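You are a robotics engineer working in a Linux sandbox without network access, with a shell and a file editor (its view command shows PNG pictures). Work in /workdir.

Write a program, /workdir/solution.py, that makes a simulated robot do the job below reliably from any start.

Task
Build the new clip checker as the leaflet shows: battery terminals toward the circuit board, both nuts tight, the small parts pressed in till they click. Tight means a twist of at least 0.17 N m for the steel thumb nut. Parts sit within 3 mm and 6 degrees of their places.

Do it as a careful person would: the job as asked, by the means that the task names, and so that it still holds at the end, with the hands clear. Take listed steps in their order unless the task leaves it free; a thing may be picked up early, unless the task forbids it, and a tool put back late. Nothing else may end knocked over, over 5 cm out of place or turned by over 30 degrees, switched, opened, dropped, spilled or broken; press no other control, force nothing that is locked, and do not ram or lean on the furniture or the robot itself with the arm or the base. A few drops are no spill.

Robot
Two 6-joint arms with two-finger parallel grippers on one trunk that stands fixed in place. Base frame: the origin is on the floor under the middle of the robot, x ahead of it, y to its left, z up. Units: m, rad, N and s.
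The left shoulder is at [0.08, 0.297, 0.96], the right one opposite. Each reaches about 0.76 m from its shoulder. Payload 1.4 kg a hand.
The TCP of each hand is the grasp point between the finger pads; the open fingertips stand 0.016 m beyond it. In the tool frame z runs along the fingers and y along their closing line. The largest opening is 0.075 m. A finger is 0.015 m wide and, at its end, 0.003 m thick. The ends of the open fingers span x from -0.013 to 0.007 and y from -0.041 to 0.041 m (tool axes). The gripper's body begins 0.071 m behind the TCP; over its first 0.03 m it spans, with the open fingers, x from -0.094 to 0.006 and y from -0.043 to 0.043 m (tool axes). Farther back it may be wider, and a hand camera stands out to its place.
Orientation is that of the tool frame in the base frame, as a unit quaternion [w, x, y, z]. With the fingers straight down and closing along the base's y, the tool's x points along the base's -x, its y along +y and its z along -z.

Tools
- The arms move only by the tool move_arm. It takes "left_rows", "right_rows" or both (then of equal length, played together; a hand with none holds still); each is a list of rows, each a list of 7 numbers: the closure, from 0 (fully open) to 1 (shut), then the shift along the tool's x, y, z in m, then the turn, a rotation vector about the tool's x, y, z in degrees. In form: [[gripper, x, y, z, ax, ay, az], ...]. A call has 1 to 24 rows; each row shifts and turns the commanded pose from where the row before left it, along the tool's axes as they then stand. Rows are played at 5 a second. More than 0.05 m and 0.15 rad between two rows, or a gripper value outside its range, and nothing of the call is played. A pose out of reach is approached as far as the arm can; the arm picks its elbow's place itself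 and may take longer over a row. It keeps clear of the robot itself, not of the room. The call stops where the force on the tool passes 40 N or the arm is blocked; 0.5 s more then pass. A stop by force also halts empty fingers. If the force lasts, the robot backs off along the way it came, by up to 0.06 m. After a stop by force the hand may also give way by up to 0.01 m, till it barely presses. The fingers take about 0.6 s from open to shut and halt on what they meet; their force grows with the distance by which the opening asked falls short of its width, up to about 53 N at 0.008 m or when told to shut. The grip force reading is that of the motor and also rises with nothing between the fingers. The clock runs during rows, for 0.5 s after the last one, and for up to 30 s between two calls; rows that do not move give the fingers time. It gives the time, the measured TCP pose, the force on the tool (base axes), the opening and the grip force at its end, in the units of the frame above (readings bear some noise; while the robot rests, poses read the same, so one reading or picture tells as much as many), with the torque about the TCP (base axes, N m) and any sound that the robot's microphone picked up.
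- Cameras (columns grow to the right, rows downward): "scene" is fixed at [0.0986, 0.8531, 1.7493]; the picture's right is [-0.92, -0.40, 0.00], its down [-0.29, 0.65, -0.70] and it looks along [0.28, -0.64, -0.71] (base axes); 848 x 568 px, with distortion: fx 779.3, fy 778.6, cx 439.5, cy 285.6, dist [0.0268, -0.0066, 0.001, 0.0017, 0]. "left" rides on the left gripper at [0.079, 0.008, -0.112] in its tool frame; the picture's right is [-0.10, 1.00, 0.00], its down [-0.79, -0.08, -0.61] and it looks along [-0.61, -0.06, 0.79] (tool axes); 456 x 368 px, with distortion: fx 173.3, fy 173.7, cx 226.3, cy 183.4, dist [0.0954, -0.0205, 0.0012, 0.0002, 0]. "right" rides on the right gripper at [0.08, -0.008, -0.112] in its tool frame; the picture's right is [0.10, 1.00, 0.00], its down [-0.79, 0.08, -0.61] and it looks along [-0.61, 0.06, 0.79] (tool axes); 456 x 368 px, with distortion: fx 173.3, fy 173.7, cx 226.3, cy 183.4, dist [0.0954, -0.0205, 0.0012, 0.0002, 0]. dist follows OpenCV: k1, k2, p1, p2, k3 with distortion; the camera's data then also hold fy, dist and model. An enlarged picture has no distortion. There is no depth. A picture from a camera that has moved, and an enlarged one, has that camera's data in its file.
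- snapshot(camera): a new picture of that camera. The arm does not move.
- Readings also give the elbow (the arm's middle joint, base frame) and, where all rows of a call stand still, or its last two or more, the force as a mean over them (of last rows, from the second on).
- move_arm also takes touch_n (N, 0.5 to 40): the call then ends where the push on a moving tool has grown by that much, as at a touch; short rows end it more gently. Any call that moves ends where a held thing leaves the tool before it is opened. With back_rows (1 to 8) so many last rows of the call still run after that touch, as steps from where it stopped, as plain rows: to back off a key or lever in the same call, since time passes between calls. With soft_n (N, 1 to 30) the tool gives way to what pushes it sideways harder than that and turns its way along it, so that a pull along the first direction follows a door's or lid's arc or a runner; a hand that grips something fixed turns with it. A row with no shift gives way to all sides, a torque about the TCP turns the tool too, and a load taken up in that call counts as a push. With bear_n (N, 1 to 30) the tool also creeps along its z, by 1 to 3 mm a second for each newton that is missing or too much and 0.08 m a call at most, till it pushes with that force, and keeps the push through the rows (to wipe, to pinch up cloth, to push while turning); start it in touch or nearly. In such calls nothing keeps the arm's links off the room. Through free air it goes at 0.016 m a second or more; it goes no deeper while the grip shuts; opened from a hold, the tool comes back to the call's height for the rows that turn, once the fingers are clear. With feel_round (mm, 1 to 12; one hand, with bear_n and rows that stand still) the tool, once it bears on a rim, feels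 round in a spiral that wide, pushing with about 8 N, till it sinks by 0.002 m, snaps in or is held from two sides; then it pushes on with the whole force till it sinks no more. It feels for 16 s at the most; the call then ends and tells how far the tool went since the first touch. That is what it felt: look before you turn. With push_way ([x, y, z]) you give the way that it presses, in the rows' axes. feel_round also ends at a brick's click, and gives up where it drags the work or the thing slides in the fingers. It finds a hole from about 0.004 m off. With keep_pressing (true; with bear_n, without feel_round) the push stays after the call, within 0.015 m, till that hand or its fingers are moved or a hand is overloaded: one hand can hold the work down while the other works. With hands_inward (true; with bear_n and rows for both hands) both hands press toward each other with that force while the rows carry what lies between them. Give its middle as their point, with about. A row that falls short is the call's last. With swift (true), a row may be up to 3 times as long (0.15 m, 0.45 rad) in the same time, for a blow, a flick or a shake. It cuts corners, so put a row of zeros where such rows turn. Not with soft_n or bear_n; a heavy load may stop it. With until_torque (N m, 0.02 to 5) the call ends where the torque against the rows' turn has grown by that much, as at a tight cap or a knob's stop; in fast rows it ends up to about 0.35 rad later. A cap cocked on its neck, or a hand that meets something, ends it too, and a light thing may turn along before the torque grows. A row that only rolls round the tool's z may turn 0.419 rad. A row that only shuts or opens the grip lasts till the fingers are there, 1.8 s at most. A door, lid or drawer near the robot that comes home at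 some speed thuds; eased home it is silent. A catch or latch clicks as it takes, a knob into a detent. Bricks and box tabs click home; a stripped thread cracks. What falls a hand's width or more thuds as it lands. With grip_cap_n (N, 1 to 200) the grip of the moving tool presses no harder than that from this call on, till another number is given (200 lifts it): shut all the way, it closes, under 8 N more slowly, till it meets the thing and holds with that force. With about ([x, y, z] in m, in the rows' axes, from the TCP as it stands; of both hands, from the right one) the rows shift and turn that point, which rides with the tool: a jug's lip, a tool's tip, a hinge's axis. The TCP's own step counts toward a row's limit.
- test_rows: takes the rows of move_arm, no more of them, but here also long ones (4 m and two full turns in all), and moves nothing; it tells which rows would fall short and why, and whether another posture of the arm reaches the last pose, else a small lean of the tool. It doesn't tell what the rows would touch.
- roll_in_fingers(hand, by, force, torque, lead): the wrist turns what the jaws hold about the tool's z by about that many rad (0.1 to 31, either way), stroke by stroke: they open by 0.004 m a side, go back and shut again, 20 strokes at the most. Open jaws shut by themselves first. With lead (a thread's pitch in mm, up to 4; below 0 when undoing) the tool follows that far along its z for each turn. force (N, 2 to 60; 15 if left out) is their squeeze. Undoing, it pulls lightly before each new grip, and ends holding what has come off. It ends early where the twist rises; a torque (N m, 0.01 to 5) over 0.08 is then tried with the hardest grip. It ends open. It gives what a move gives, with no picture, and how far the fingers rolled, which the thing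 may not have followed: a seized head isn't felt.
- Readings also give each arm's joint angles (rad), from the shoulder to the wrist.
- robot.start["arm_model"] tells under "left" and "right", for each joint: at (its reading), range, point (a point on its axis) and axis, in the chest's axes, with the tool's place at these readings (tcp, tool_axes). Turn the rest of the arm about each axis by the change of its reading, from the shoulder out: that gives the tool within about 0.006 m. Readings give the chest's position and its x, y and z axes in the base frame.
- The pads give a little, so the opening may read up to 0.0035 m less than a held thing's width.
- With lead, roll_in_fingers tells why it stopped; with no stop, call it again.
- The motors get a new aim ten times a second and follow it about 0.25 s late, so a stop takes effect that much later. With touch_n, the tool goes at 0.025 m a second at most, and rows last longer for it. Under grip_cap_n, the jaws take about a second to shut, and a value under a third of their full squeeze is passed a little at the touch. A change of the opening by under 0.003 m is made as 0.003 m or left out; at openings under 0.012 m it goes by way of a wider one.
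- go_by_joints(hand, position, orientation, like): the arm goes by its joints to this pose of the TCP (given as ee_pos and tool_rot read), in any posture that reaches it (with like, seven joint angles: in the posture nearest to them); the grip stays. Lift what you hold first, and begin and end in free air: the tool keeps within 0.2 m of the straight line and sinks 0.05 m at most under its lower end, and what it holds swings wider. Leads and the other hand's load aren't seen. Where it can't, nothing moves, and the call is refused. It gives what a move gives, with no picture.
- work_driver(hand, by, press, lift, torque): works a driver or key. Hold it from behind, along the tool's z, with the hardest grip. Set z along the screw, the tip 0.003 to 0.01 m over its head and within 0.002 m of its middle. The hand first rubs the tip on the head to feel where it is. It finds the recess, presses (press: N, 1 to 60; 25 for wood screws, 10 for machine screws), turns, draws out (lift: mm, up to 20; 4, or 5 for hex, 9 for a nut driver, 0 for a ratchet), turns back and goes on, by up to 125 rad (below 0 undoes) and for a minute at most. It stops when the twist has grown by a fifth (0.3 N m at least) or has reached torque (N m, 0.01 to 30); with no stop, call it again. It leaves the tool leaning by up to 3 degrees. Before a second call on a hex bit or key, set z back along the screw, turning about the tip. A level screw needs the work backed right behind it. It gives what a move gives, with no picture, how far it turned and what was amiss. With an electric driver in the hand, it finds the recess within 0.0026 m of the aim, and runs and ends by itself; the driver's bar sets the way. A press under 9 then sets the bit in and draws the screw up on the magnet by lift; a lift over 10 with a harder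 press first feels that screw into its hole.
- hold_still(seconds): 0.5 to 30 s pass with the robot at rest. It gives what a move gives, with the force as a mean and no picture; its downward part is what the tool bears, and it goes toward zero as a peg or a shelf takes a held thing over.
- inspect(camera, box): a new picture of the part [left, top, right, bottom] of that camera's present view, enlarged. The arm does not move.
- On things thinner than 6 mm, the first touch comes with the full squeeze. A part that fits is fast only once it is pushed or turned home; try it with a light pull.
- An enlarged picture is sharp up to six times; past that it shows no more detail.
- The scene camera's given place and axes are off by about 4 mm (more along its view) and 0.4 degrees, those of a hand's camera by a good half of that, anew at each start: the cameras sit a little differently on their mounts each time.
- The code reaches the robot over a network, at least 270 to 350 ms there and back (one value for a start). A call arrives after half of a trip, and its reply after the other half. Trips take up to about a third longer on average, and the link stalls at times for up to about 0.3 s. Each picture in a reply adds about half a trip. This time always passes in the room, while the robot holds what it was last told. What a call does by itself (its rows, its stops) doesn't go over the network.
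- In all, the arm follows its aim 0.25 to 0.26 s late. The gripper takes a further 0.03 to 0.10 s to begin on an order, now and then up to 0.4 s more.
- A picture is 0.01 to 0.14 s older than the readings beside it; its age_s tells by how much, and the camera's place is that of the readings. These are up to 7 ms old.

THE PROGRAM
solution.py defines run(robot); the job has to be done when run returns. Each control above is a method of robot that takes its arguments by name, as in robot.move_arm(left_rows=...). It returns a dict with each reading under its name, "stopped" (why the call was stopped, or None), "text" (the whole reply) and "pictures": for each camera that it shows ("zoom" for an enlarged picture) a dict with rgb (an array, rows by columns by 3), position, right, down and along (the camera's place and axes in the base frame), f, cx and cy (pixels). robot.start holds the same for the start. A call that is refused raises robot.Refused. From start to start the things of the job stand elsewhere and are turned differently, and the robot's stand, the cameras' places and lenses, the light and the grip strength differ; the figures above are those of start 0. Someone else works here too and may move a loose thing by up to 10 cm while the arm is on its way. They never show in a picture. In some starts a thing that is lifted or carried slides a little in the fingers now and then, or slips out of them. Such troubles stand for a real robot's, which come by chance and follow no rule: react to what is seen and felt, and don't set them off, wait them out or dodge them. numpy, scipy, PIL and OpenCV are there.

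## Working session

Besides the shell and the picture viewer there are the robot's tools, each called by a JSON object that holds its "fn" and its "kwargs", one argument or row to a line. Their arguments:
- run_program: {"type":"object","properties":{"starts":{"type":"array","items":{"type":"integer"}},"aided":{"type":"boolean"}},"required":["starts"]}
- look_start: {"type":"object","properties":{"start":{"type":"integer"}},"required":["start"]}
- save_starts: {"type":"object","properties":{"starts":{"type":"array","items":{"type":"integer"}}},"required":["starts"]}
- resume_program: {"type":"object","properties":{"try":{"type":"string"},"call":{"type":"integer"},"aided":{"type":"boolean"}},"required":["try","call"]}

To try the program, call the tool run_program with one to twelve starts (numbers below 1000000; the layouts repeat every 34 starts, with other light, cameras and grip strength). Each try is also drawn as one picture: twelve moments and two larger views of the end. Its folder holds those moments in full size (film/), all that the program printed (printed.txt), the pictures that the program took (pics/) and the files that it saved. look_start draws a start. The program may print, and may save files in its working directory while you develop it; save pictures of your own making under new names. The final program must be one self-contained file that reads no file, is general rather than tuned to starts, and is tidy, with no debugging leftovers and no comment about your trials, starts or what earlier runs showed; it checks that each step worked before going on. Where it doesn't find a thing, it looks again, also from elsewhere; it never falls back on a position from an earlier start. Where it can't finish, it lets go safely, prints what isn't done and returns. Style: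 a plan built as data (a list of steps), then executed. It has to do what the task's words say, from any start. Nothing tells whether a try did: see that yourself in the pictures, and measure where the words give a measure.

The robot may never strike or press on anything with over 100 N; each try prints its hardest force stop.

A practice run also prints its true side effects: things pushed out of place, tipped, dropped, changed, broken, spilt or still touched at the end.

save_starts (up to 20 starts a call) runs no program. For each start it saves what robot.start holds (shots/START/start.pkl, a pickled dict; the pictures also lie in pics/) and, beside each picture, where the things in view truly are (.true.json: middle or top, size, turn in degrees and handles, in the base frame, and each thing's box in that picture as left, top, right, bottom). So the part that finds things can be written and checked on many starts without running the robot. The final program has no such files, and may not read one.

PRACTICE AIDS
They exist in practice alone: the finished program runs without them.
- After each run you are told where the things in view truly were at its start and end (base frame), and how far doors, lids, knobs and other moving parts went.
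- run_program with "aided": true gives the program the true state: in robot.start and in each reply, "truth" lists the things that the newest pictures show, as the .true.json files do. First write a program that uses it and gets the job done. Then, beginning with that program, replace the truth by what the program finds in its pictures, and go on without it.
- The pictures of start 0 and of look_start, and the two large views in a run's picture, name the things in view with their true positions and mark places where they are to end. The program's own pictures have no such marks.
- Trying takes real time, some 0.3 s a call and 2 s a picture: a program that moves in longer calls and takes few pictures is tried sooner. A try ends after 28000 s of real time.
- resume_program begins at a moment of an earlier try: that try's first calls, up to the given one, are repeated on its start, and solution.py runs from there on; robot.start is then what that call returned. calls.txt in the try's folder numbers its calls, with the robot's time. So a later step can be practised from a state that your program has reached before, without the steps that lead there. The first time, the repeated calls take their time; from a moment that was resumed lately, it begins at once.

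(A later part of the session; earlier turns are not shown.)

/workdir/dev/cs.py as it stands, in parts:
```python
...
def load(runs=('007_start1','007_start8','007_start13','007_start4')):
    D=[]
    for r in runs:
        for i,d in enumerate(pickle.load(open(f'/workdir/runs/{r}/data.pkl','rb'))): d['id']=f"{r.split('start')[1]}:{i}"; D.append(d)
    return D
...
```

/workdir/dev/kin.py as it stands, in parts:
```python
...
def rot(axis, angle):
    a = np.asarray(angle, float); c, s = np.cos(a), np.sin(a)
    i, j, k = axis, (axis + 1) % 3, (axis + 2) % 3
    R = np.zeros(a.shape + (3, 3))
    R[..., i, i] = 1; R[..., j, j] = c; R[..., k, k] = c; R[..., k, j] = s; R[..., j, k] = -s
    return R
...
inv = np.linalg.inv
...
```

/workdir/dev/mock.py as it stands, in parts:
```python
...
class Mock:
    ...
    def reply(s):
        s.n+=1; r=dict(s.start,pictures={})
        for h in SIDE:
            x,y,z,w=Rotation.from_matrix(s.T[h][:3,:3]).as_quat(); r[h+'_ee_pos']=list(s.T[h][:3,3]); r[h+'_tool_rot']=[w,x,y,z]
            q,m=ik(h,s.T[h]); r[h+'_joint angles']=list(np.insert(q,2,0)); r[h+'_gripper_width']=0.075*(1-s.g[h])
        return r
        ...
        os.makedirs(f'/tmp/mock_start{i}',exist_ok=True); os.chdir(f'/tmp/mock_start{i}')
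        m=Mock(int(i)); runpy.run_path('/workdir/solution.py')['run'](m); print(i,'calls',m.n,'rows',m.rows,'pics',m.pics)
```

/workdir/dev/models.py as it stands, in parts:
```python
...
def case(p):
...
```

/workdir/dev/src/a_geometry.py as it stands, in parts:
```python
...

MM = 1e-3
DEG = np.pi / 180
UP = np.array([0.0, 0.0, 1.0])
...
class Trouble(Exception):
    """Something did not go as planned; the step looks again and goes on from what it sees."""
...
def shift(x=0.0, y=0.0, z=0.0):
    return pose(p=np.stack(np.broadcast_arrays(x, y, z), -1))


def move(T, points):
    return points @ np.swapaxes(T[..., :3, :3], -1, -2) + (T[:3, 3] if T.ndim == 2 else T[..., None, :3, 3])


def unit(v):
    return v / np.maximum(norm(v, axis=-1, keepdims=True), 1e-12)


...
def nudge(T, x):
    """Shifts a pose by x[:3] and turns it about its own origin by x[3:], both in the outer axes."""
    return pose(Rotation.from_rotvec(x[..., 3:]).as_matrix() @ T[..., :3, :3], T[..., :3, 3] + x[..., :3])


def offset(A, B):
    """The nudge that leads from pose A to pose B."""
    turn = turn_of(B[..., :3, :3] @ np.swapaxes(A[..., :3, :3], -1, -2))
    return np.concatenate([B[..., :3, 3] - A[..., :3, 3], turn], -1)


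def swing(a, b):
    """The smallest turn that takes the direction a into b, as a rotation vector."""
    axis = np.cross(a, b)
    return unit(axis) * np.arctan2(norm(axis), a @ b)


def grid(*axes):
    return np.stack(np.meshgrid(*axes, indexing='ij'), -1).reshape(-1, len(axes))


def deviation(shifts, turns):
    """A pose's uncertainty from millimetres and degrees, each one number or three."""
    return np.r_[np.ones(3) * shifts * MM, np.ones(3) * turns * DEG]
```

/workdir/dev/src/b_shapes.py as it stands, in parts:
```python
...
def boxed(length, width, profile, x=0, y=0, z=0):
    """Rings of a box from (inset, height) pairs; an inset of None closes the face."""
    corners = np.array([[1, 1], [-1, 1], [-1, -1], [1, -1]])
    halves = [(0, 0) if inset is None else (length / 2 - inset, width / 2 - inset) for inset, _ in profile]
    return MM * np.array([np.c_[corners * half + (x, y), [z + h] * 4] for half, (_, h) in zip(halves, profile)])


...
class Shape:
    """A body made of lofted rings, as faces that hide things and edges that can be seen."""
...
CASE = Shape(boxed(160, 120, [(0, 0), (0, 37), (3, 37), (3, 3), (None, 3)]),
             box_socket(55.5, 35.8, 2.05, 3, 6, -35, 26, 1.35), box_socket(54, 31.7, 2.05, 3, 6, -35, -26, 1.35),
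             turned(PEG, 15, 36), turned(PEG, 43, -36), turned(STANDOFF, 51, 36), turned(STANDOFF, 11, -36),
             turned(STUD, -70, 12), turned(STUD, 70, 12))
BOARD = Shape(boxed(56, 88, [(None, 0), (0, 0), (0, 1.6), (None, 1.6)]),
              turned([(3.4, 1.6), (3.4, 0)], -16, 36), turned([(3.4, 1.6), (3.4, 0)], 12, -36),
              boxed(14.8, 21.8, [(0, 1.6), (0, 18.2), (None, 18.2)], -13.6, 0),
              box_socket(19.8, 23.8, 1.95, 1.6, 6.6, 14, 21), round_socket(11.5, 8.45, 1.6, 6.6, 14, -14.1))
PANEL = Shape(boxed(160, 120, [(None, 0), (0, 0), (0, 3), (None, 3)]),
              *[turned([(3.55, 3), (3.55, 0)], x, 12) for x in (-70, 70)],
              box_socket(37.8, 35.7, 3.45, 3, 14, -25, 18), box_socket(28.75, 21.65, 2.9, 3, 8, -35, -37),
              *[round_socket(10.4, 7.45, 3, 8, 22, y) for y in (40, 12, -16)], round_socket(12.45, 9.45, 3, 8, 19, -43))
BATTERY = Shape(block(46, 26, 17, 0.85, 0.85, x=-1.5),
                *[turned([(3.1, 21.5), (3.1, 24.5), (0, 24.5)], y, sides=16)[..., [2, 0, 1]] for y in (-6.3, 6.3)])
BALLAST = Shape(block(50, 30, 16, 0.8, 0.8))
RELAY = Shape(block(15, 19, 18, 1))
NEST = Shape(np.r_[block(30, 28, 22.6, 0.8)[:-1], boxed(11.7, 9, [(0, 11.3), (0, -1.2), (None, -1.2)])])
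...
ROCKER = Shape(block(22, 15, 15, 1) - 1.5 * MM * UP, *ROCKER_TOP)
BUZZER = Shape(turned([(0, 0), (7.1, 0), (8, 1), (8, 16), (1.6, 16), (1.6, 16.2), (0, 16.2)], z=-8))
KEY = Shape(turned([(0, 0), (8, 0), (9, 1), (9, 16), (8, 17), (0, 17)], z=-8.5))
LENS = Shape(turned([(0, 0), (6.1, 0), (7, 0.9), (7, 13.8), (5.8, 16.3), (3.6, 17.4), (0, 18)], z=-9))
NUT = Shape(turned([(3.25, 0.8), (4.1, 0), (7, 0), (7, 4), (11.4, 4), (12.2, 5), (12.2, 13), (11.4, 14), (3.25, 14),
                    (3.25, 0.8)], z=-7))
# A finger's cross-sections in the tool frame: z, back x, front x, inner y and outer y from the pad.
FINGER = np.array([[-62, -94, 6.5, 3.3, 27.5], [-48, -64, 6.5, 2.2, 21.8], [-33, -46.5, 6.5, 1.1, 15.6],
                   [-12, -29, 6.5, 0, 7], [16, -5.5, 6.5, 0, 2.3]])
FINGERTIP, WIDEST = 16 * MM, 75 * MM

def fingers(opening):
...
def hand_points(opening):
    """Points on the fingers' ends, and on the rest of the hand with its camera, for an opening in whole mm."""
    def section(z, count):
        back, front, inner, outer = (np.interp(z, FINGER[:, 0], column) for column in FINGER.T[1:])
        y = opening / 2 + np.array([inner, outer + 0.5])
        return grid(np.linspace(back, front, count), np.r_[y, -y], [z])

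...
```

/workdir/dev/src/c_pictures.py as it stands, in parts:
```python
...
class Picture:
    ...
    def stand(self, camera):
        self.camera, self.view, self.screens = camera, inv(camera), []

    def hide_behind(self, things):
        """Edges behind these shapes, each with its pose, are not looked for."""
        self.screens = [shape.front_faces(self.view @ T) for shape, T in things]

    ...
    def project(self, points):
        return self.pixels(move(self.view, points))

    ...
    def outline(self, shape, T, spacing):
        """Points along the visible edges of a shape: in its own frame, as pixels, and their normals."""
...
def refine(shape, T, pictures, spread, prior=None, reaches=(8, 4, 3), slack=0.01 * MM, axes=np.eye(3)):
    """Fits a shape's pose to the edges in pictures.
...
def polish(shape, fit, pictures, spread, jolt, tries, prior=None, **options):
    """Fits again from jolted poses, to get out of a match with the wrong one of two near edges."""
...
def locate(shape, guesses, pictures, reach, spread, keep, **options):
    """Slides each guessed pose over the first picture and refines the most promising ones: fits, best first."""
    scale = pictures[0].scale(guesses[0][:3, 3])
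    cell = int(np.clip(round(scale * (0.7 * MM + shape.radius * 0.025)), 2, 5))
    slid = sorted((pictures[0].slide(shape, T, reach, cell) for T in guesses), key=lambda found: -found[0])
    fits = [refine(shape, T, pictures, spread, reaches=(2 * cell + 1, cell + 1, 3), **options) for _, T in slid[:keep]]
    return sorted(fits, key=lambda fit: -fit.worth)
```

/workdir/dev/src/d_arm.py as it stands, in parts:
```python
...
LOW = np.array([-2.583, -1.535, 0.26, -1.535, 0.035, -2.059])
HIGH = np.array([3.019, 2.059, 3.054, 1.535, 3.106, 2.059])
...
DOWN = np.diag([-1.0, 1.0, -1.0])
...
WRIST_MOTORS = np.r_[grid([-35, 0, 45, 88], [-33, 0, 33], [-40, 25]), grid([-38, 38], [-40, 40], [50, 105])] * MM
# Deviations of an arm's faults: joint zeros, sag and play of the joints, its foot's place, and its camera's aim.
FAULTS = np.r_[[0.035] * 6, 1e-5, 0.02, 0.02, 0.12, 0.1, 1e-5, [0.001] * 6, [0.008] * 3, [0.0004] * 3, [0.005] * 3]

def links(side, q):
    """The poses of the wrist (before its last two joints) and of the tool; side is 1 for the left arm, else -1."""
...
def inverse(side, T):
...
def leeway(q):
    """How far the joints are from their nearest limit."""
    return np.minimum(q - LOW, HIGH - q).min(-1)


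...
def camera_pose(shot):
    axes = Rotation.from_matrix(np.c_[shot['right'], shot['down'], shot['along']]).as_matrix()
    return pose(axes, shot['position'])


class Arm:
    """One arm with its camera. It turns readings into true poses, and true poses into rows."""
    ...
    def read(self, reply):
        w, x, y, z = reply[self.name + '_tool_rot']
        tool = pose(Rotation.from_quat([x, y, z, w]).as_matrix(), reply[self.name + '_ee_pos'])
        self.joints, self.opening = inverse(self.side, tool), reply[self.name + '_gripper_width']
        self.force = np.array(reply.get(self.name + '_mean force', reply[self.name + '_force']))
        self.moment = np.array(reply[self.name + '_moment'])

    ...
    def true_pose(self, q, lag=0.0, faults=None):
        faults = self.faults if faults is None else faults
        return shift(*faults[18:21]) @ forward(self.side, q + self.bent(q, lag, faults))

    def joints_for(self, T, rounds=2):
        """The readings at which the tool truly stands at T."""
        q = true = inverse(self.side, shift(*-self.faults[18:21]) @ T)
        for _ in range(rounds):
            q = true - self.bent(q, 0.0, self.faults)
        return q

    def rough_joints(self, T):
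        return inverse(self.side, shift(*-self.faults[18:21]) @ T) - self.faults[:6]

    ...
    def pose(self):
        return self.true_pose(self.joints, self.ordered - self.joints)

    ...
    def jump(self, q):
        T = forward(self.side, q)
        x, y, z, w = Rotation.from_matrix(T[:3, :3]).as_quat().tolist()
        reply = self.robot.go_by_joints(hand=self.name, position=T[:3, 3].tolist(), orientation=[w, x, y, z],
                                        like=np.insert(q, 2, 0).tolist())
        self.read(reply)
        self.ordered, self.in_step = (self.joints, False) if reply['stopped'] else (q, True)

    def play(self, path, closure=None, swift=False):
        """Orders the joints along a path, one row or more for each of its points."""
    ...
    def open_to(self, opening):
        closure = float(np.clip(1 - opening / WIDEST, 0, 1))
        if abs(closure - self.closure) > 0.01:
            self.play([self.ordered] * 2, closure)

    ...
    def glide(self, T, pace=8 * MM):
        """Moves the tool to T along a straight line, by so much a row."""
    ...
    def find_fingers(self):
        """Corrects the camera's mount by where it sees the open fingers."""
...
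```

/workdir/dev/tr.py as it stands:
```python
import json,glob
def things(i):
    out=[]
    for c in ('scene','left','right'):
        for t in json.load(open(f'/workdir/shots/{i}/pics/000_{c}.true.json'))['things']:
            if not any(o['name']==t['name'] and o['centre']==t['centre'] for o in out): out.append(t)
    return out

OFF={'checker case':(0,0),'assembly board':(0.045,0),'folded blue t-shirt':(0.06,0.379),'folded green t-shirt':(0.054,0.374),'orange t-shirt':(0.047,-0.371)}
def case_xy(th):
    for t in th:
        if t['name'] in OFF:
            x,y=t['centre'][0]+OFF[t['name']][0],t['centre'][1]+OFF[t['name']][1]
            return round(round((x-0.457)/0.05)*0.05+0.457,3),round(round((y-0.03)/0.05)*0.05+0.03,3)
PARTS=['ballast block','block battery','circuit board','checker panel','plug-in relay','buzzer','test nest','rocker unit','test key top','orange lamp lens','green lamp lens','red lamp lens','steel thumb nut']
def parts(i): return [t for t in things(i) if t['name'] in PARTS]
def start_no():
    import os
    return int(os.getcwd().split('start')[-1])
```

```bash
cd /workdir/dev/src && python3 - <<'E'
s=open('b_shapes.py').read()
a=s.index("FINGER = np.array"); b=s.index("FINGERTIP, WIDEST")
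s=s[:a]+"""FINGER = np.array([[-62, -94, 8, 3.3, 27.5], [-48, -64, 7.7, 2.6, 21.8], [-33, -46.5, 7.4, 1.9, 15.7],
                   [-11, -28.2, 7, 0.75, 7.4], [16, -5.5, 6.5, 0.15, 3]])
"""+s[b:]
s=s.replace("y = opening / 2 + np.array([inner, outer + 0.5])","y = opening / 2 + np.array([inner, outer])")
open('b_shapes.py','w').write(s)
E
cat > e_bench.py <<'E'
# ---------------------------------------------------------------- The parts and the bench

HALF_TURN = [np.eye(3), rot(2, np.pi)]
SPINS = list(rot(2, np.arange(24) * 15 * DEG))
UPRIGHT, ON_END, ON_SIDE, UPSIDE_DOWN = np.eye(3), rot(1, np.pi / 2), rot(0, np.pi / 2), rot(1, np.pi)
ANY_FACE = [UPRIGHT, ON_END, ON_SIDE, UPSIDE_DOWN]


@dataclass(eq=False)
class Kind:
    """A sort of part: its shape and colour, the turns that leave it as it was, and the faces it can rest on.

    The fingers take it by a box of the size grip about grip_at (mm), and stay above floor (mm) if it has one.
    """
    shape: Shape
    colour: str
    symmetry: list
    rests: list
    grip: tuple
    grip_at: tuple = (0, 0, 0)
    floor: float = None
    squeeze: float = 30

    @property
    def round(self):
        return len(self.symmetry) >= len(SPINS)

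    def nearest(self, T, wanted):
        """Of the poses that look like T, the one that is turned least from wanted."""
        alike = T @ pose(self.symmetry)
        T = alike[np.argmax(np.sum(alike[:, :3, :3] * wanted[:3, :3], (1, 2)))]
        return nudge(pose(wanted[:3, :3], T[:3, 3]), np.r_[0, 0, 0, swing(wanted[:3, 2], T[:3, 2])]) if self.round else T

    @lru_cache(None)
    def orientations(self, step, tilts=()):
        """All distinct ways to lie on a face or tilted from it by one of the tilts, step degrees apart."""
        leans = [np.eye(3)] + [rot(axis, sign * tilt * DEG) for tilt in tilts
                               for axis, sign in ([(1, 1), (1, -1)] if self.round else grid([0, 1], [1, -1]))]
        found = {}
        for lean, rest, yaw in itertools.product(leans, self.rests, np.arange(0, 360, step)):
            R = rot(2, yaw * DEG) @ lean @ rest
            alike = (R @ np.array(self.symmetry))[:, :, 2 * self.round:].round(3)
            found.setdefault(min(tuple(S.ravel()) for S in alike), R)
        return np.array(list(found.values()))

    def resting(self, R, place, level):
        """Poses with these orientations over a place, with their lowest point on a level."""
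        return pose(R, np.r_[place[:2], level] - UP * (R[..., 2, :] @ self.shape.points.T).min(-1)[..., None])


def both_ways(symmetry):
    return symmetry + [R @ rot(0, np.pi) for R in symmetry]


KINDS = {
    'panel': Kind(PANEL, 'light', [UPRIGHT], [UPRIGHT], (37.8, 35.7, 11), (-25, 18, 8.5), floor=4.5, squeeze=45),
    'circuit board': Kind(BOARD, 'green', [UPRIGHT], [UPRIGHT], (14.8, 21.8, 16.6), (-13.6, 0, 9.9), floor=5),
    'battery': Kind(BATTERY, 'dark', both_ways([UPRIGHT]), [UPRIGHT, ON_SIDE], (46, 26, 17), (-1.5, 0, 0)),
    'ballast': Kind(BALLAST, 'steel', both_ways(HALF_TURN), [UPRIGHT, ON_SIDE], (50, 30, 16), squeeze=45),
    'nest': Kind(NEST, 'teal', HALF_TURN, ANY_FACE, (30, 28, 22.6), squeeze=45),
    'nut': Kind(NUT, 'steel', SPINS, [UPRIGHT, ON_END, UPSIDE_DOWN], (24.4, 24.4, 9), (0, 0, 2)),
    'rocker': Kind(ROCKER, 'dark', HALF_TURN, ANY_FACE, (22, 15, 15), (0, 0, -1.5), squeeze=45),
    'relay': Kind(RELAY, 'orange', HALF_TURN, ANY_FACE, (15, 19, 18), squeeze=45),
    'key top': Kind(KEY, 'blue', both_ways(SPINS), [UPRIGHT, ON_END], (18, 18, 15), squeeze=45),
    'buzzer': Kind(BUZZER, 'dark', SPINS, [UPRIGHT, ON_END, UPSIDE_DOWN], (16, 16, 15), (0, 0, 0.5), squeeze=45),
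    **{colour + ' lens': Kind(LENS, colour, SPINS, [UPRIGHT, ON_END, UPSIDE_DOWN], (14, 14, 13), (0, 0, -1.6), squeeze=45)
       for colour in ('red', 'green', 'orange')},
}


@dataclass(eq=False)
class Part:
    name: str
    pose: np.ndarray = None
    fitted: bool = False

    @property
    def kind(self):
        return KINDS[self.name]


# Heights of the table and of the mat that carries the case; what stands round the case, in its frame.
TABLE, MAT = 0.740, 0.7497
MAT_SIZE, MAT_MIDDLE = np.array([510, 310]), np.array([0, -45])
WORK_AREA = np.array([[-310, -250], [300, 190]]) * MM
SURROUNDINGS = Shape(*[boxed(length, width, [(0, -10), (0, top), (None, top)], x, y) for length, width, top, x, y in [
    (*MAT_SIZE, 0, *MAT_MIDDLE),
    *[(36, 13, 13, 75 * i, 66.5 * j) for i, j in grid([-1, 1], [-1, 1])],
    *[(13, 36, 13, 86.5 * i, 55 * j) for i, j in grid([-1, 1], [-1, 1])],
    (220, 220, 30, -388, -48), (170, 190, 90, -390, -48), (220, 210, 32, 386, -55),
    *[(620, 300, 25 * k, 40, 325 + 10 * k) for k in range(1, 14)]]])
ROBOT_FRONT, ROBOT_TOP = 0.165, 0.95


class Relief:
    """The height of everything on the bench, a cell to a millimetre."""
    CORNER, CELLS = np.array([-0.2, -0.8]), np.array([1300, 1600])

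    def __init__(self, things):
        self.exact = np.full(self.CELLS, TABLE, np.float32)
        tops = np.concatenate([move(T, shape.quads)[shape.normals @ T[2, :3] > 0.05] for shape, T in things])
        for quad in sorted(tops, key=lambda quad: quad[:, 2].max()):
            cv2.fillConvexPoly(self.exact, self.cells(quad)[:, ::-1].astype(np.int32), float(quad[:, 2].max()))
        self.exact[:int((ROBOT_FRONT - self.CORNER[0]) / MM)] = ROBOT_TOP
        self.near, self.wide = (cv2.dilate(self.exact, cv2.getStructuringElement(cv2.MORPH_ELLIPSE, (n, n)))
                                for n in (5, 13))

    def cells(self, points):
        return np.clip(((points[..., :2] - self.CORNER) / MM + 0.5).astype(int), 0, self.CELLS - 1)

    def height(self, layer, points):
        cells = self.cells(points)
        return layer[cells[..., 0], cells[..., 1]]

    def gap(self, layer, T, points):
        """How far points, carried by each pose, stay above a layer."""
        points = move(T, points)
        return (points[..., 2] - self.height(layer, points)).min(-1)

    def room(self, arm, tools, opening, layer):
        """The gap under the fingers' ends, by the given layer, and under the rest of the hand, for each pose."""
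        ends, rest = hand_points(round(opening / MM))
        wrists = links(arm.side, inverse(arm.side, tools))[0]
        return self.gap(layer, tools, ends), np.minimum(self.gap(self.wide, tools, rest),
                                                        self.gap(self.wide, wrists, WRIST_MOTORS))


@dataclass
class Bench:
    """What is known of the things on the table."""
    parts: list
    case: np.ndarray = None

    def things(self, without=None):
        loose = [(part.kind.shape, part.pose) for part in self.parts if part.pose is not None and part is not without]
        return [(CASE, self.case)] + loose

    def relief(self, without=None):
        return Relief(self.things(without) + [(SURROUNDINGS, self.case)])

    def mat_depth(self, point):
        """How far a point lies inside the mat's rim; below zero outside it."""
        return (MAT_SIZE * MM / 2 - abs(move(inv(self.case), point)[..., :2] - MAT_MIDDLE * MM)).min(-1)

    def level(self, point):
        return np.where(self.mat_depth(point) > 0, MAT, TABLE)
E
cat > f_moving.py <<'E'
# ---------------------------------------------------------------- Moving about and taking pictures

def leaning(heading, pitch, sideways=0.0):
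    """The tool's axes with its back toward heading and its fingers leaning that way by pitch (degrees)."""
    return rot(2, heading * DEG) @ rot(1, -pitch * DEG) @ rot(0, sideways * DEG) @ DOWN


VIEW_GRID = grid(np.arange(0, 360, 15), np.arange(-40, 46, 12), [-24, -12, 0, 12, 24])
VIEW_AXES = leaning(*VIEW_GRID.T)


class Mover:
    """Moves one arm at a time over the bench, while the other one waits at the side."""

    def __init__(self, robot, bench):
        self.robot, self.bench = robot, bench
        self.arms = [Arm(robot, name) for name in ('left', 'right')]
        self.active = None

    @staticmethod
    def waiting_joints(arm):
        return inverse(arm.side, pose(leaning(50 * arm.side, 0), (0.22, 0.55 * arm.side, 1.0)))

    def activate(self, arm):
        """Makes this arm, or none, the only one over the bench."""
        if self.active not in (None, arm):
            self.travel(self.active, self.waiting_joints(self.active))
        self.active = arm

    def travel(self, arm, goal, load=None, margin=12 * MM):
        """Goes to the joint angles goal, over whatever is in the way. load is a part and its pose in the tool."""
        self.activate(arm)
        relief = self.bench.relief(load and load[0])
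        if not arm.in_step:
            arm.glide(shift(z=0.03) @ arm.pose)
            arm.jump(arm.joints)

        def room(tools):
            gaps = [*relief.room(arm, tools, max(arm.opening, 0), relief.wide)]
            return np.min(gaps + ([relief.gap(relief.wide, tools @ load[1], load[0].kind.shape.bulk)] if load else []), 0)

        along = np.linspace(0, 1, int(abs(goal - arm.joints) @ (0.5, 0.4, 0.4, 0.25, 0.2, 0.12) / (7 * MM)) + 3)
        line = arm.joints + along[:, None] * (goal - arm.joints)
        tools = arm.true_pose(line)
        lack, way = margin - room(tools), line
        for extra in np.arange(0, 0.1, 0.015) if lack.max() > 0 else ():
            first = max(lack[0], 0) + np.arange(0, 0.25, 0.005)
            last = np.maximum(((lack[1:] - first[:, None] * (1 - along[1:])) / along[1:]).max(1), 0)
            k = np.argmin(first + last)
            lift = first[k] + (last[k] - first[k]) * along + extra
            way = np.clip(arm.joints_for(shift(z=lift) @ tools), LOW + 0.01, HIGH - 0.01)
            if room(arm.true_pose(way)).min() > 0.6 * margin:
                break
        else:
            if lack.max() > 0:
                raise Trouble(f'no free way for the {arm.name} arm')
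        tools = arm.true_pose(way)
        effort = np.r_[0, np.cumsum((norm(offset(tools[:-1], tools[1:]).reshape(-1, 2, 3), axis=2) / (0.04, 0.13)).max(1))]
        stops = np.linspace(0, effort[-1], int(effort[-1]) + 2)[1:]
        path = list(np.transpose([np.interp(stops, effort, column) for column in way.T]))
        if abs(way[0] - line[0]).max() > 0.004:
            path = list(np.linspace(line[0], way[0], 3)[1:]) + [way[0]] + path
        if abs(way[-1] - goal).max() > 0.004:
            path += list(np.linspace(way[-1], goal, 4))
        arm.play(path)

    def viewpoints(self, arm, relief, point, distance, toward, aims):
        """Joint angles that show a point from a direction near toward, and their costs; the best come first."""
        rays = np.c_[-np.sin(np.array(aims) * DEG), np.zeros(len(aims)), np.cos(np.array(aims) * DEG)]
        axes = np.repeat(VIEW_AXES, len(aims), 0)
        back = -np.einsum('nij,nj->ni', axes, np.tile(rays, (len(VIEW_AXES), 1)))
        tools = pose(axes, point + distance * back - axes @ arm.eye[:3, 3])
        q = arm.rough_joints(tools)
        cost = (np.arccos(np.clip(back @ toward, -1, 1)) / (12 * DEG)) ** 2 + 0.5 * abs(q - arm.joints).sum(1)
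        cost += 2 * (1 + axes[:, 2, 2])
        order = np.nonzero(leeway(q) > 0.06)[0]
        order = order[np.argsort(cost[order])][:400]
        sight = point + np.arange(0.015, distance, 0.004)[:, None] * back[order, None]
        free = (sight[..., 2] - relief.height(relief.wide, sight)).min(1) > 0
        order = order[free & (np.min(relief.room(arm, tools[order], WIDEST, relief.wide), 0) > 14 * MM)]
        return arm.joints_for(tools[order]), cost[order]

    def view(self, point, radius, distance, toward=UP, arms=None, part=None, aims=(6, 13, 20)):
        """Takes a picture of a point, from the best place that an arm can reach."""
        relief, options = self.bench.relief(part), []
        for arm, farther in itertools.product(arms or self.arms, (0, 0.04)):
            q, cost = self.viewpoints(arm, relief, point, distance + farther, toward, aims)
            if len(q):
                options.append((cost[0] + 50 * farther + (arm is not self.active) - 8 * point[1] * arm.side, arm, q[0]))
        if not options:
            raise Trouble('no arm can look there')
        _, arm, q = min(options, key=lambda option: option[0])
        self.travel(arm, q)
        arm.open_to(WIDEST)
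        return self.picture(arm, point, radius, part)

    def picture(self, arm, point, radius, part=None):
        """A picture that knows what hides the given part in it."""
        picture = arm.picture(point, radius)
        near = [thing for thing in self.bench.things(part) if norm(thing[1][:3, 3] - point) < 0.06 + thing[0].radius]
        picture.hide_behind(near + [(fingers(arm.opening), arm.pose)])
        return picture
E
cat > g_finding.py <<'E'
# ---------------------------------------------------------------- Finding the case and the parts

class Finder(Mover):
    """Finds out where the case and the parts truly are."""

    def __init__(self, robot, bench):
        super().__init__(robot, bench)
        self.white = {}

    def find_case(self, arm):
        """Looks over the table from above till the case shows."""
        for place in [(0.46, 0.05), (0.46, -0.08), (0.46, 0.2), (0.58, 0.05), (0.35, 0.05)]:
            heading = np.arctan2(place[1] - 0.3 * arm.side, place[0]) / DEG
            axes = leaning(heading, 22)
            eye = np.r_[place, MAT] + 0.38 * (leaning(heading, 32) @ -UP)
            arm.jump(np.clip(arm.joints_for(pose(axes, eye - axes @ arm.eye[:3, 3])), LOW + 0.05, HIGH - 0.05))
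            self.active = arm
            picture = arm.picture(np.r_[place, MAT], 0.17)
            guesses = [pose(rot(2, yaw * DEG), (place[0] + x, place[1] + y, MAT))
                       for x, y, yaw in grid([-0.08, 0, 0.08], [-0.08, 0, 0.08], np.arange(0, 360, 6))]
            spread = deviation(15, 5)
            fit = locate(CASE, guesses, [picture], 0.05, spread, 12)[0]
            fit = polish(CASE, fit, [picture], spread, deviation(2, 2), 10)
            trace_fit('case', CASE, fit, [picture])  # dev
            if fit.share > 0.36 and fit.length > 900:
                heading = fit.pose[:3, 0]
                return pose(rot(2, np.arctan2(heading[1], heading[0])), np.r_[fit.pose[:2, 3], MAT])
        raise Trouble('the case is nowhere to be seen')

    def calibration_postures(self, arm, count):
        """Postures that show the case and differ as much as they can, in the order of a short tour."""
        relief, middle = self.bench.relief(), self.bench.case[:3, 3] + 0.02 * UP
        towards = [unit(np.r_[x, y, 2.2]) for x, y in grid([-1, 0, 1], [-1, 0, 1])]
        q = np.concatenate([self.viewpoints(arm, relief, middle, distance, toward, (10, 17))[0]
                            for distance in (0.23, 0.3) for toward in towards])
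        tools = arm.true_pose(q)
        q = q[(np.min(relief.room(arm, tools, WIDEST, relief.wide), 0) > 0.04) & (tools[:, 2, 3] > MAT + 0.085)
              & ((tools @ arm.eye)[:, 2, 3] > MAT + 0.18)]
        chosen = [arm.joints]
        for _ in range(count):
            chosen.append(q[np.argmax(norm((q[:, None] - chosen) * (2, 1, 1, 1, 2, 0.7), axis=2).min(1))])
        tour = [chosen.pop(0)]
        while chosen:
            tour.append(chosen.pop(np.argmin(abs(np.array(chosen) - tour[-1]).max(1))))
        return tour[1:]

    def calibrate(self, arm):
        """Learns how an arm's readings are off, from pictures of the case in many postures."""
        bench, shots, sightings = self.bench, [], []
        anchored = bool(self.white)
        for q in self.calibration_postures(arm, 11):
            self.travel(arm, q)
            if not shots:
                arm.find_fingers()
            picture = arm.picture(bench.case[:3, 3] + 0.02 * UP, 0.13 if len(sightings) < 2 else 0.105)
            picture.hide_behind([(fingers(arm.opening), arm.pose)])
            shots.append((picture, arm.joints, arm.ordered - arm.joints, arm.opening))
            turns = [-4, -2, 0, 2, 4] if len(sightings) < 2 else [-1.5, 0, 1.5]
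            guesses = [nudge(bench.case, np.r_[0, 0, 0, turn * DEG]) for turn in grid(turns, turns, turns)]
            spread = deviation(15, 5)
            fit = locate(CASE, guesses, [picture], 0.05, spread, 4)[0]
            fit = polish(CASE, fit, [picture], spread, deviation(1, 1.5), 8)
            if fit.share > 0.35:
                sightings.append((*shots[-1][1:3], picture.view @ fit.pose))
                bench.case = arm.calibrate(sightings, bench.case, anchored)
        for _ in range(2):
            sightings, tones = [], []
            for picture, q, lag, opening in shots:
                tool = arm.true_pose(q, lag)
                picture.stand(tool @ arm.eye)
                picture.hide_behind([(fingers(opening), tool)])
                fit = refine(CASE, bench.case, [picture], deviation(5, 2), reaches=(5, 3, 3))
                fit = polish(CASE, fit, [picture], deviation(5, 2), deviation(0.7, 0.5), 2)
                if fit.share > 0.35:
                    sightings.append((q, lag, picture.view @ fit.pose))
                    tones.append(colour_of(picture, CASE, fit.pose, 70))
            if len(sightings) < 7:
                raise Trouble(f'the {arm.name} camera does not show the case well')
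            bench.case = arm.calibrate(sightings, bench.case, anchored)
        self.white[arm] = np.median(tones, 0)
        trace('calibrated', arm.name, len(sightings), 'rms', arm.residual.std(0) * 1e3, 'faults', arm.faults * 1e3, 'mount', offset(arm.given_mount, arm.mount) * 1e3, 'case', bench.case[:3, 3] * 1e3, 'white', np.array(tones).round().tolist())  # dev

    def get_bearings(self):
        for arm in self.arms:
            arm.jump(self.waiting_joints(arm))
            arm.open_to(WIDEST)
        self.bench.case = self.find_case(self.arms[0])
        for arm in self.arms:
            self.calibrate(arm)

    def survey_places(self):
        (u0, v0), (u1, v1) = WORK_AREA
        us, vs = np.linspace(u0, u1, 11)[1::2], np.linspace(v0, v1, 9)[1::2]
        return move(self.bench.case, np.array([(u, v, 0.005) for k, u in enumerate(us) for v in vs[::(-1) ** k]]))


def colour_of(picture, shape, T, percentile=50):
    """The colour that a picture shows within a shape's outline."""
    mask = np.zeros(picture.rgb.shape[:2], np.uint8)
    cv2.fillConvexPoly(mask, cv2.convexHull(picture.project(move(T, 0.8 * shape.points)).astype(np.int32)), 1)
    return np.percentile(picture.rgb[mask > 0], percentile, axis=0) if mask.any() else np.full(3, 128.0)
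E
cat > ../devtools.py <<'E'
"""hooks for lines tagged # dev"""
import os,pickle,time,numpy as np,cv2
np.set_printoptions(precision=2,suppress=True,linewidth=250)
STATE=dict(clock=0,calls=0,pics=0,fits=0,t0=time.time(),last=None)
def trace(*a):
    with open('log.txt','a') as f: print(f"[{STATE['clock']:.0f}s c{STATE['calls']}]",*[round(float(x),4) if isinstance(x,(float,np.floating)) else x for x in a],file=f)
def trace_call(arm,reply):
    STATE['clock']=reply['clock']; STATE['calls']+=1; STATE['last']=reply
    extra=[l for l in reply['text'].split('\n') if not l.startswith(('clock','left','right','chest'))]
    if extra or reply['stopped']: trace('  TEXT',extra,reply['stopped'])
def trace_picture(arm,p):
    STATE['pics']+=1; STATE['calls']+=1; p.number=STATE['pics']; p.arm=arm.name
    os.makedirs('seen',exist_ok=True)
    pickle.dump(dict(rgb=p.rgb,f=p.f,centre=p.centre,camera=p.camera,tool=arm.pose,opening=arm.opening,arm=arm.name),open(f'seen/{p.number}.pkl','wb'))
def overlay(p,items,s=1.5,pad=45):
    im=cv2.resize((255*(p.rgb/255.)**0.7).astype(np.uint8),None,fx=s,fy=s,interpolation=cv2.INTER_CUBIC); allpx=[]
    for k,(sh,T) in enumerate(items):
        px=p.outline(sh,T,4.0)[1]; allpx.append(px)
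        for x,y in ((px+0.5)*s-0.5).round().astype(int): im[y:y+2,x:x+2]=[(255,0,255),(255,255,0),(0,255,0)][k%3]
    px=np.concatenate(allpx)*s
    if pad and len(px):
        lo=np.maximum(px.min(0)-pad*s,0).astype(int); hi=(px.max(0)+pad*s).astype(int); im=im[lo[1]:hi[1],lo[0]:hi[0]]
    return im
def trace_fit(tag,shape,fit,pictures,*more):
    STATE['fits']+=1; os.makedirs('fits',exist_ok=True); T=fit.pose
    trace(f"fit{STATE['fits']}",tag,'pics',[p.number for p in pictures],f'share {fit.share:.2f} len {fit.length:.0f} at',(T[:3,3]*1e3).round(1),f'tilt {np.degrees(np.arccos(np.clip(T[2,2],-1,1))):.1f}',*more)
    for k,p in enumerate(pictures): cv2.imwrite(f"fits/{STATE['fits']}_{k}.jpg",overlay(p,[(shape,T)])[...,::-1],[1,93])
E
cat > ../build.py <<'E'
import sys,glob,re
"""build.py [final | tail.py]"""
arg=sys.argv[1] if len(sys.argv)>1 else ''
src='\n\n'.join(open(f).read().strip('\n')+'\n' for f in sorted(glob.glob('/workdir/dev/src/*.py')))
if arg=='final': src=''.join(l for l in src.splitlines(True) if not l.rstrip().endswith('# dev'))
else:
    src=src.replace("\nMM = 1e-3","\nimport sys; sys.path.insert(0, '/workdir/dev')\nfrom devtools import *\nMM = 1e-3",1)
    open('/workdir/dev/sol.py','w').write(src)
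    if arg and arg!='lib': src+='\n\n'+open(arg).read()
compile(src,'solution.py','exec')
if arg!='lib': open('/workdir/solution.py','w').write(src)
print(len(src.splitlines()),'lines')
E
cat > ../x_survey.py <<'E'
def run(robot):
    import traceback
    bench=Bench([]); F=Finder(robot,bench)
    try:
        F.get_bearings(); n=STATE['pics']
        for p in F.survey_places()[::-1]:
            try: F.view(p,0.083,0.26)
            except Trouble as e: trace('trouble',p,e)
        trace('done cpu',time.process_time())
        pickle.dump(dict(case=bench.case,first=n+1,last=STATE['pics'],white={a.name:w for a,w in F.white.items()},arms={a.name:(a.faults,a.mount) for a in F.arms}),open('survey.pkl','wb'))
    except Exception: trace(traceback.format_exc()); print('failed')
E
cd .. && python3 - <<'E'
import re
s=open('src/d_arm.py').read()
s=s.replace("[0.0004] * 3, [0.005] * 3]","[0.003] * 3, [0.005] * 3]")
open('src/d_arm.py','w').write(s)
E
python3 build.py x_survey.py && cat > m1.py <<'E'
import os,sys,time; os.makedirs('/tmp/m',exist_ok=True); os.chdir('/tmp/m'); sys.path.insert(0,'/workdir/dev')
from mock import Mock; import tr
from sol import *
def inspect(self,camera,box):
    d=dict(self.start['pictures'][camera]); C=self.T[camera]@self.mounts[camera]; d.update(position=C[:3,3],right=C[:3,0],down=C[:3,1],along=C[:3,2]); return dict(pictures=dict(zoom=d))
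Mock.inspect=inspect
def setup(st):
    m=Mock(st); m.mounts={h:inv(m.T[h])@camera_pose(m.start['pictures'][h]) for h in m.T}; b=Bench([],pose(rot(2,-np.pi/2),[*tr.case_xy(tr.things(st)),MAT])); return m,b
if __name__=='__main__':
  for st in (6,16,12):
    m,b=setup(st); F=Finder(m,b); t=time.time()
    for a in F.arms: a.jump(F.waiting_joints(a))
    for a in F.arms:
        for q in F.calibration_postures(a,11): F.travel(a,q)
    print(st,'cal rows',m.rows,time.time()-t); out=[]
    for p in F.survey_places()[::-1]:
        pic=F.view(p,0.083,0.26); out.append(F.active.name[0]+str(round(np.degrees(np.arccos(unit(pic.camera[:3,3]-p)[2])))))
    print(' '.join(out),m.rows,time.time()-t)
E
python3 m1.py
```

```text
1006 lines
6 cal rows 222 1.5637292861938477
r14 r4 r2 r3 r2 r2 r12 r23 l14 l8 l2 l2 l3 l2 l2 l12 l12 l2 l2 l3 357 3.364426612854004
16 cal rows 200 1.619870901107788
r2 r2 r3 r3 r2 r2 r2 r3 r3 r2 r2 r2 l2 l2 l2 l3 l2 l2 l2 l3 330 3.6126389503479004
12 cal rows 216 1.6047782897949219
r12 r2 r2 r3 r2 r2 r2 r12 r12 r2 r2 r3 r2 r2 r3 r19 l3 l4 l2 l3 360 3.612758159637451
```

```bash
cd /workdir; ls dev dev/src runs; wc -l dev/src/*.py dev/x_survey.py dev/devtools.py
```

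```text
dev:
__pycache__
build.py
cs.py
devtools.py
dv.py
exp.py
kin.py
leaflet.png
m1.py
mock.py
models.py
mosaic.py
p_a.png
p_b.png
p_c.png
p_d.png
rect.py
sheet.py
sheet0.png
sheet1.png
sheet2.png
sheet3.png
sheet4.png
sol.py
src
t1.py
t10.py
t11.py
t12.py
t13.py
t14.py
t15.py
t16.py
t17.py
t18.py
t19.py
t2.py
t3.py
t4.py
t5.py
t6.py
t7.py
t8.py
t9.py
tr.py
v.png
vis.py
x_survey.py

dev/src:
a_geometry.py
b_shapes.py
c_pictures.py
d_arm.py
e_bench.py
f_moving.py
g_finding.py

runs:
002_start1
003_start1
004_start1
005_start1
005_start3
006_start1
006_start13
006_start4
006_start8
007_start1
007_start13
007_start4
007_start8
008_start1
008_start4
008_start9
009_start1
009_start7
009_start9
   83 dev/src/a_geometry.py
  127 dev/src/b_shapes.py
  194 dev/src/c_pictures.py
  226 dev/src/d_arm.py
  146 dev/src/e_bench.py
  102 dev/src/f_moving.py
  101 dev/src/g_finding.py
   11 dev/x_survey.py
   27 dev/devtools.py
 1017 total
```

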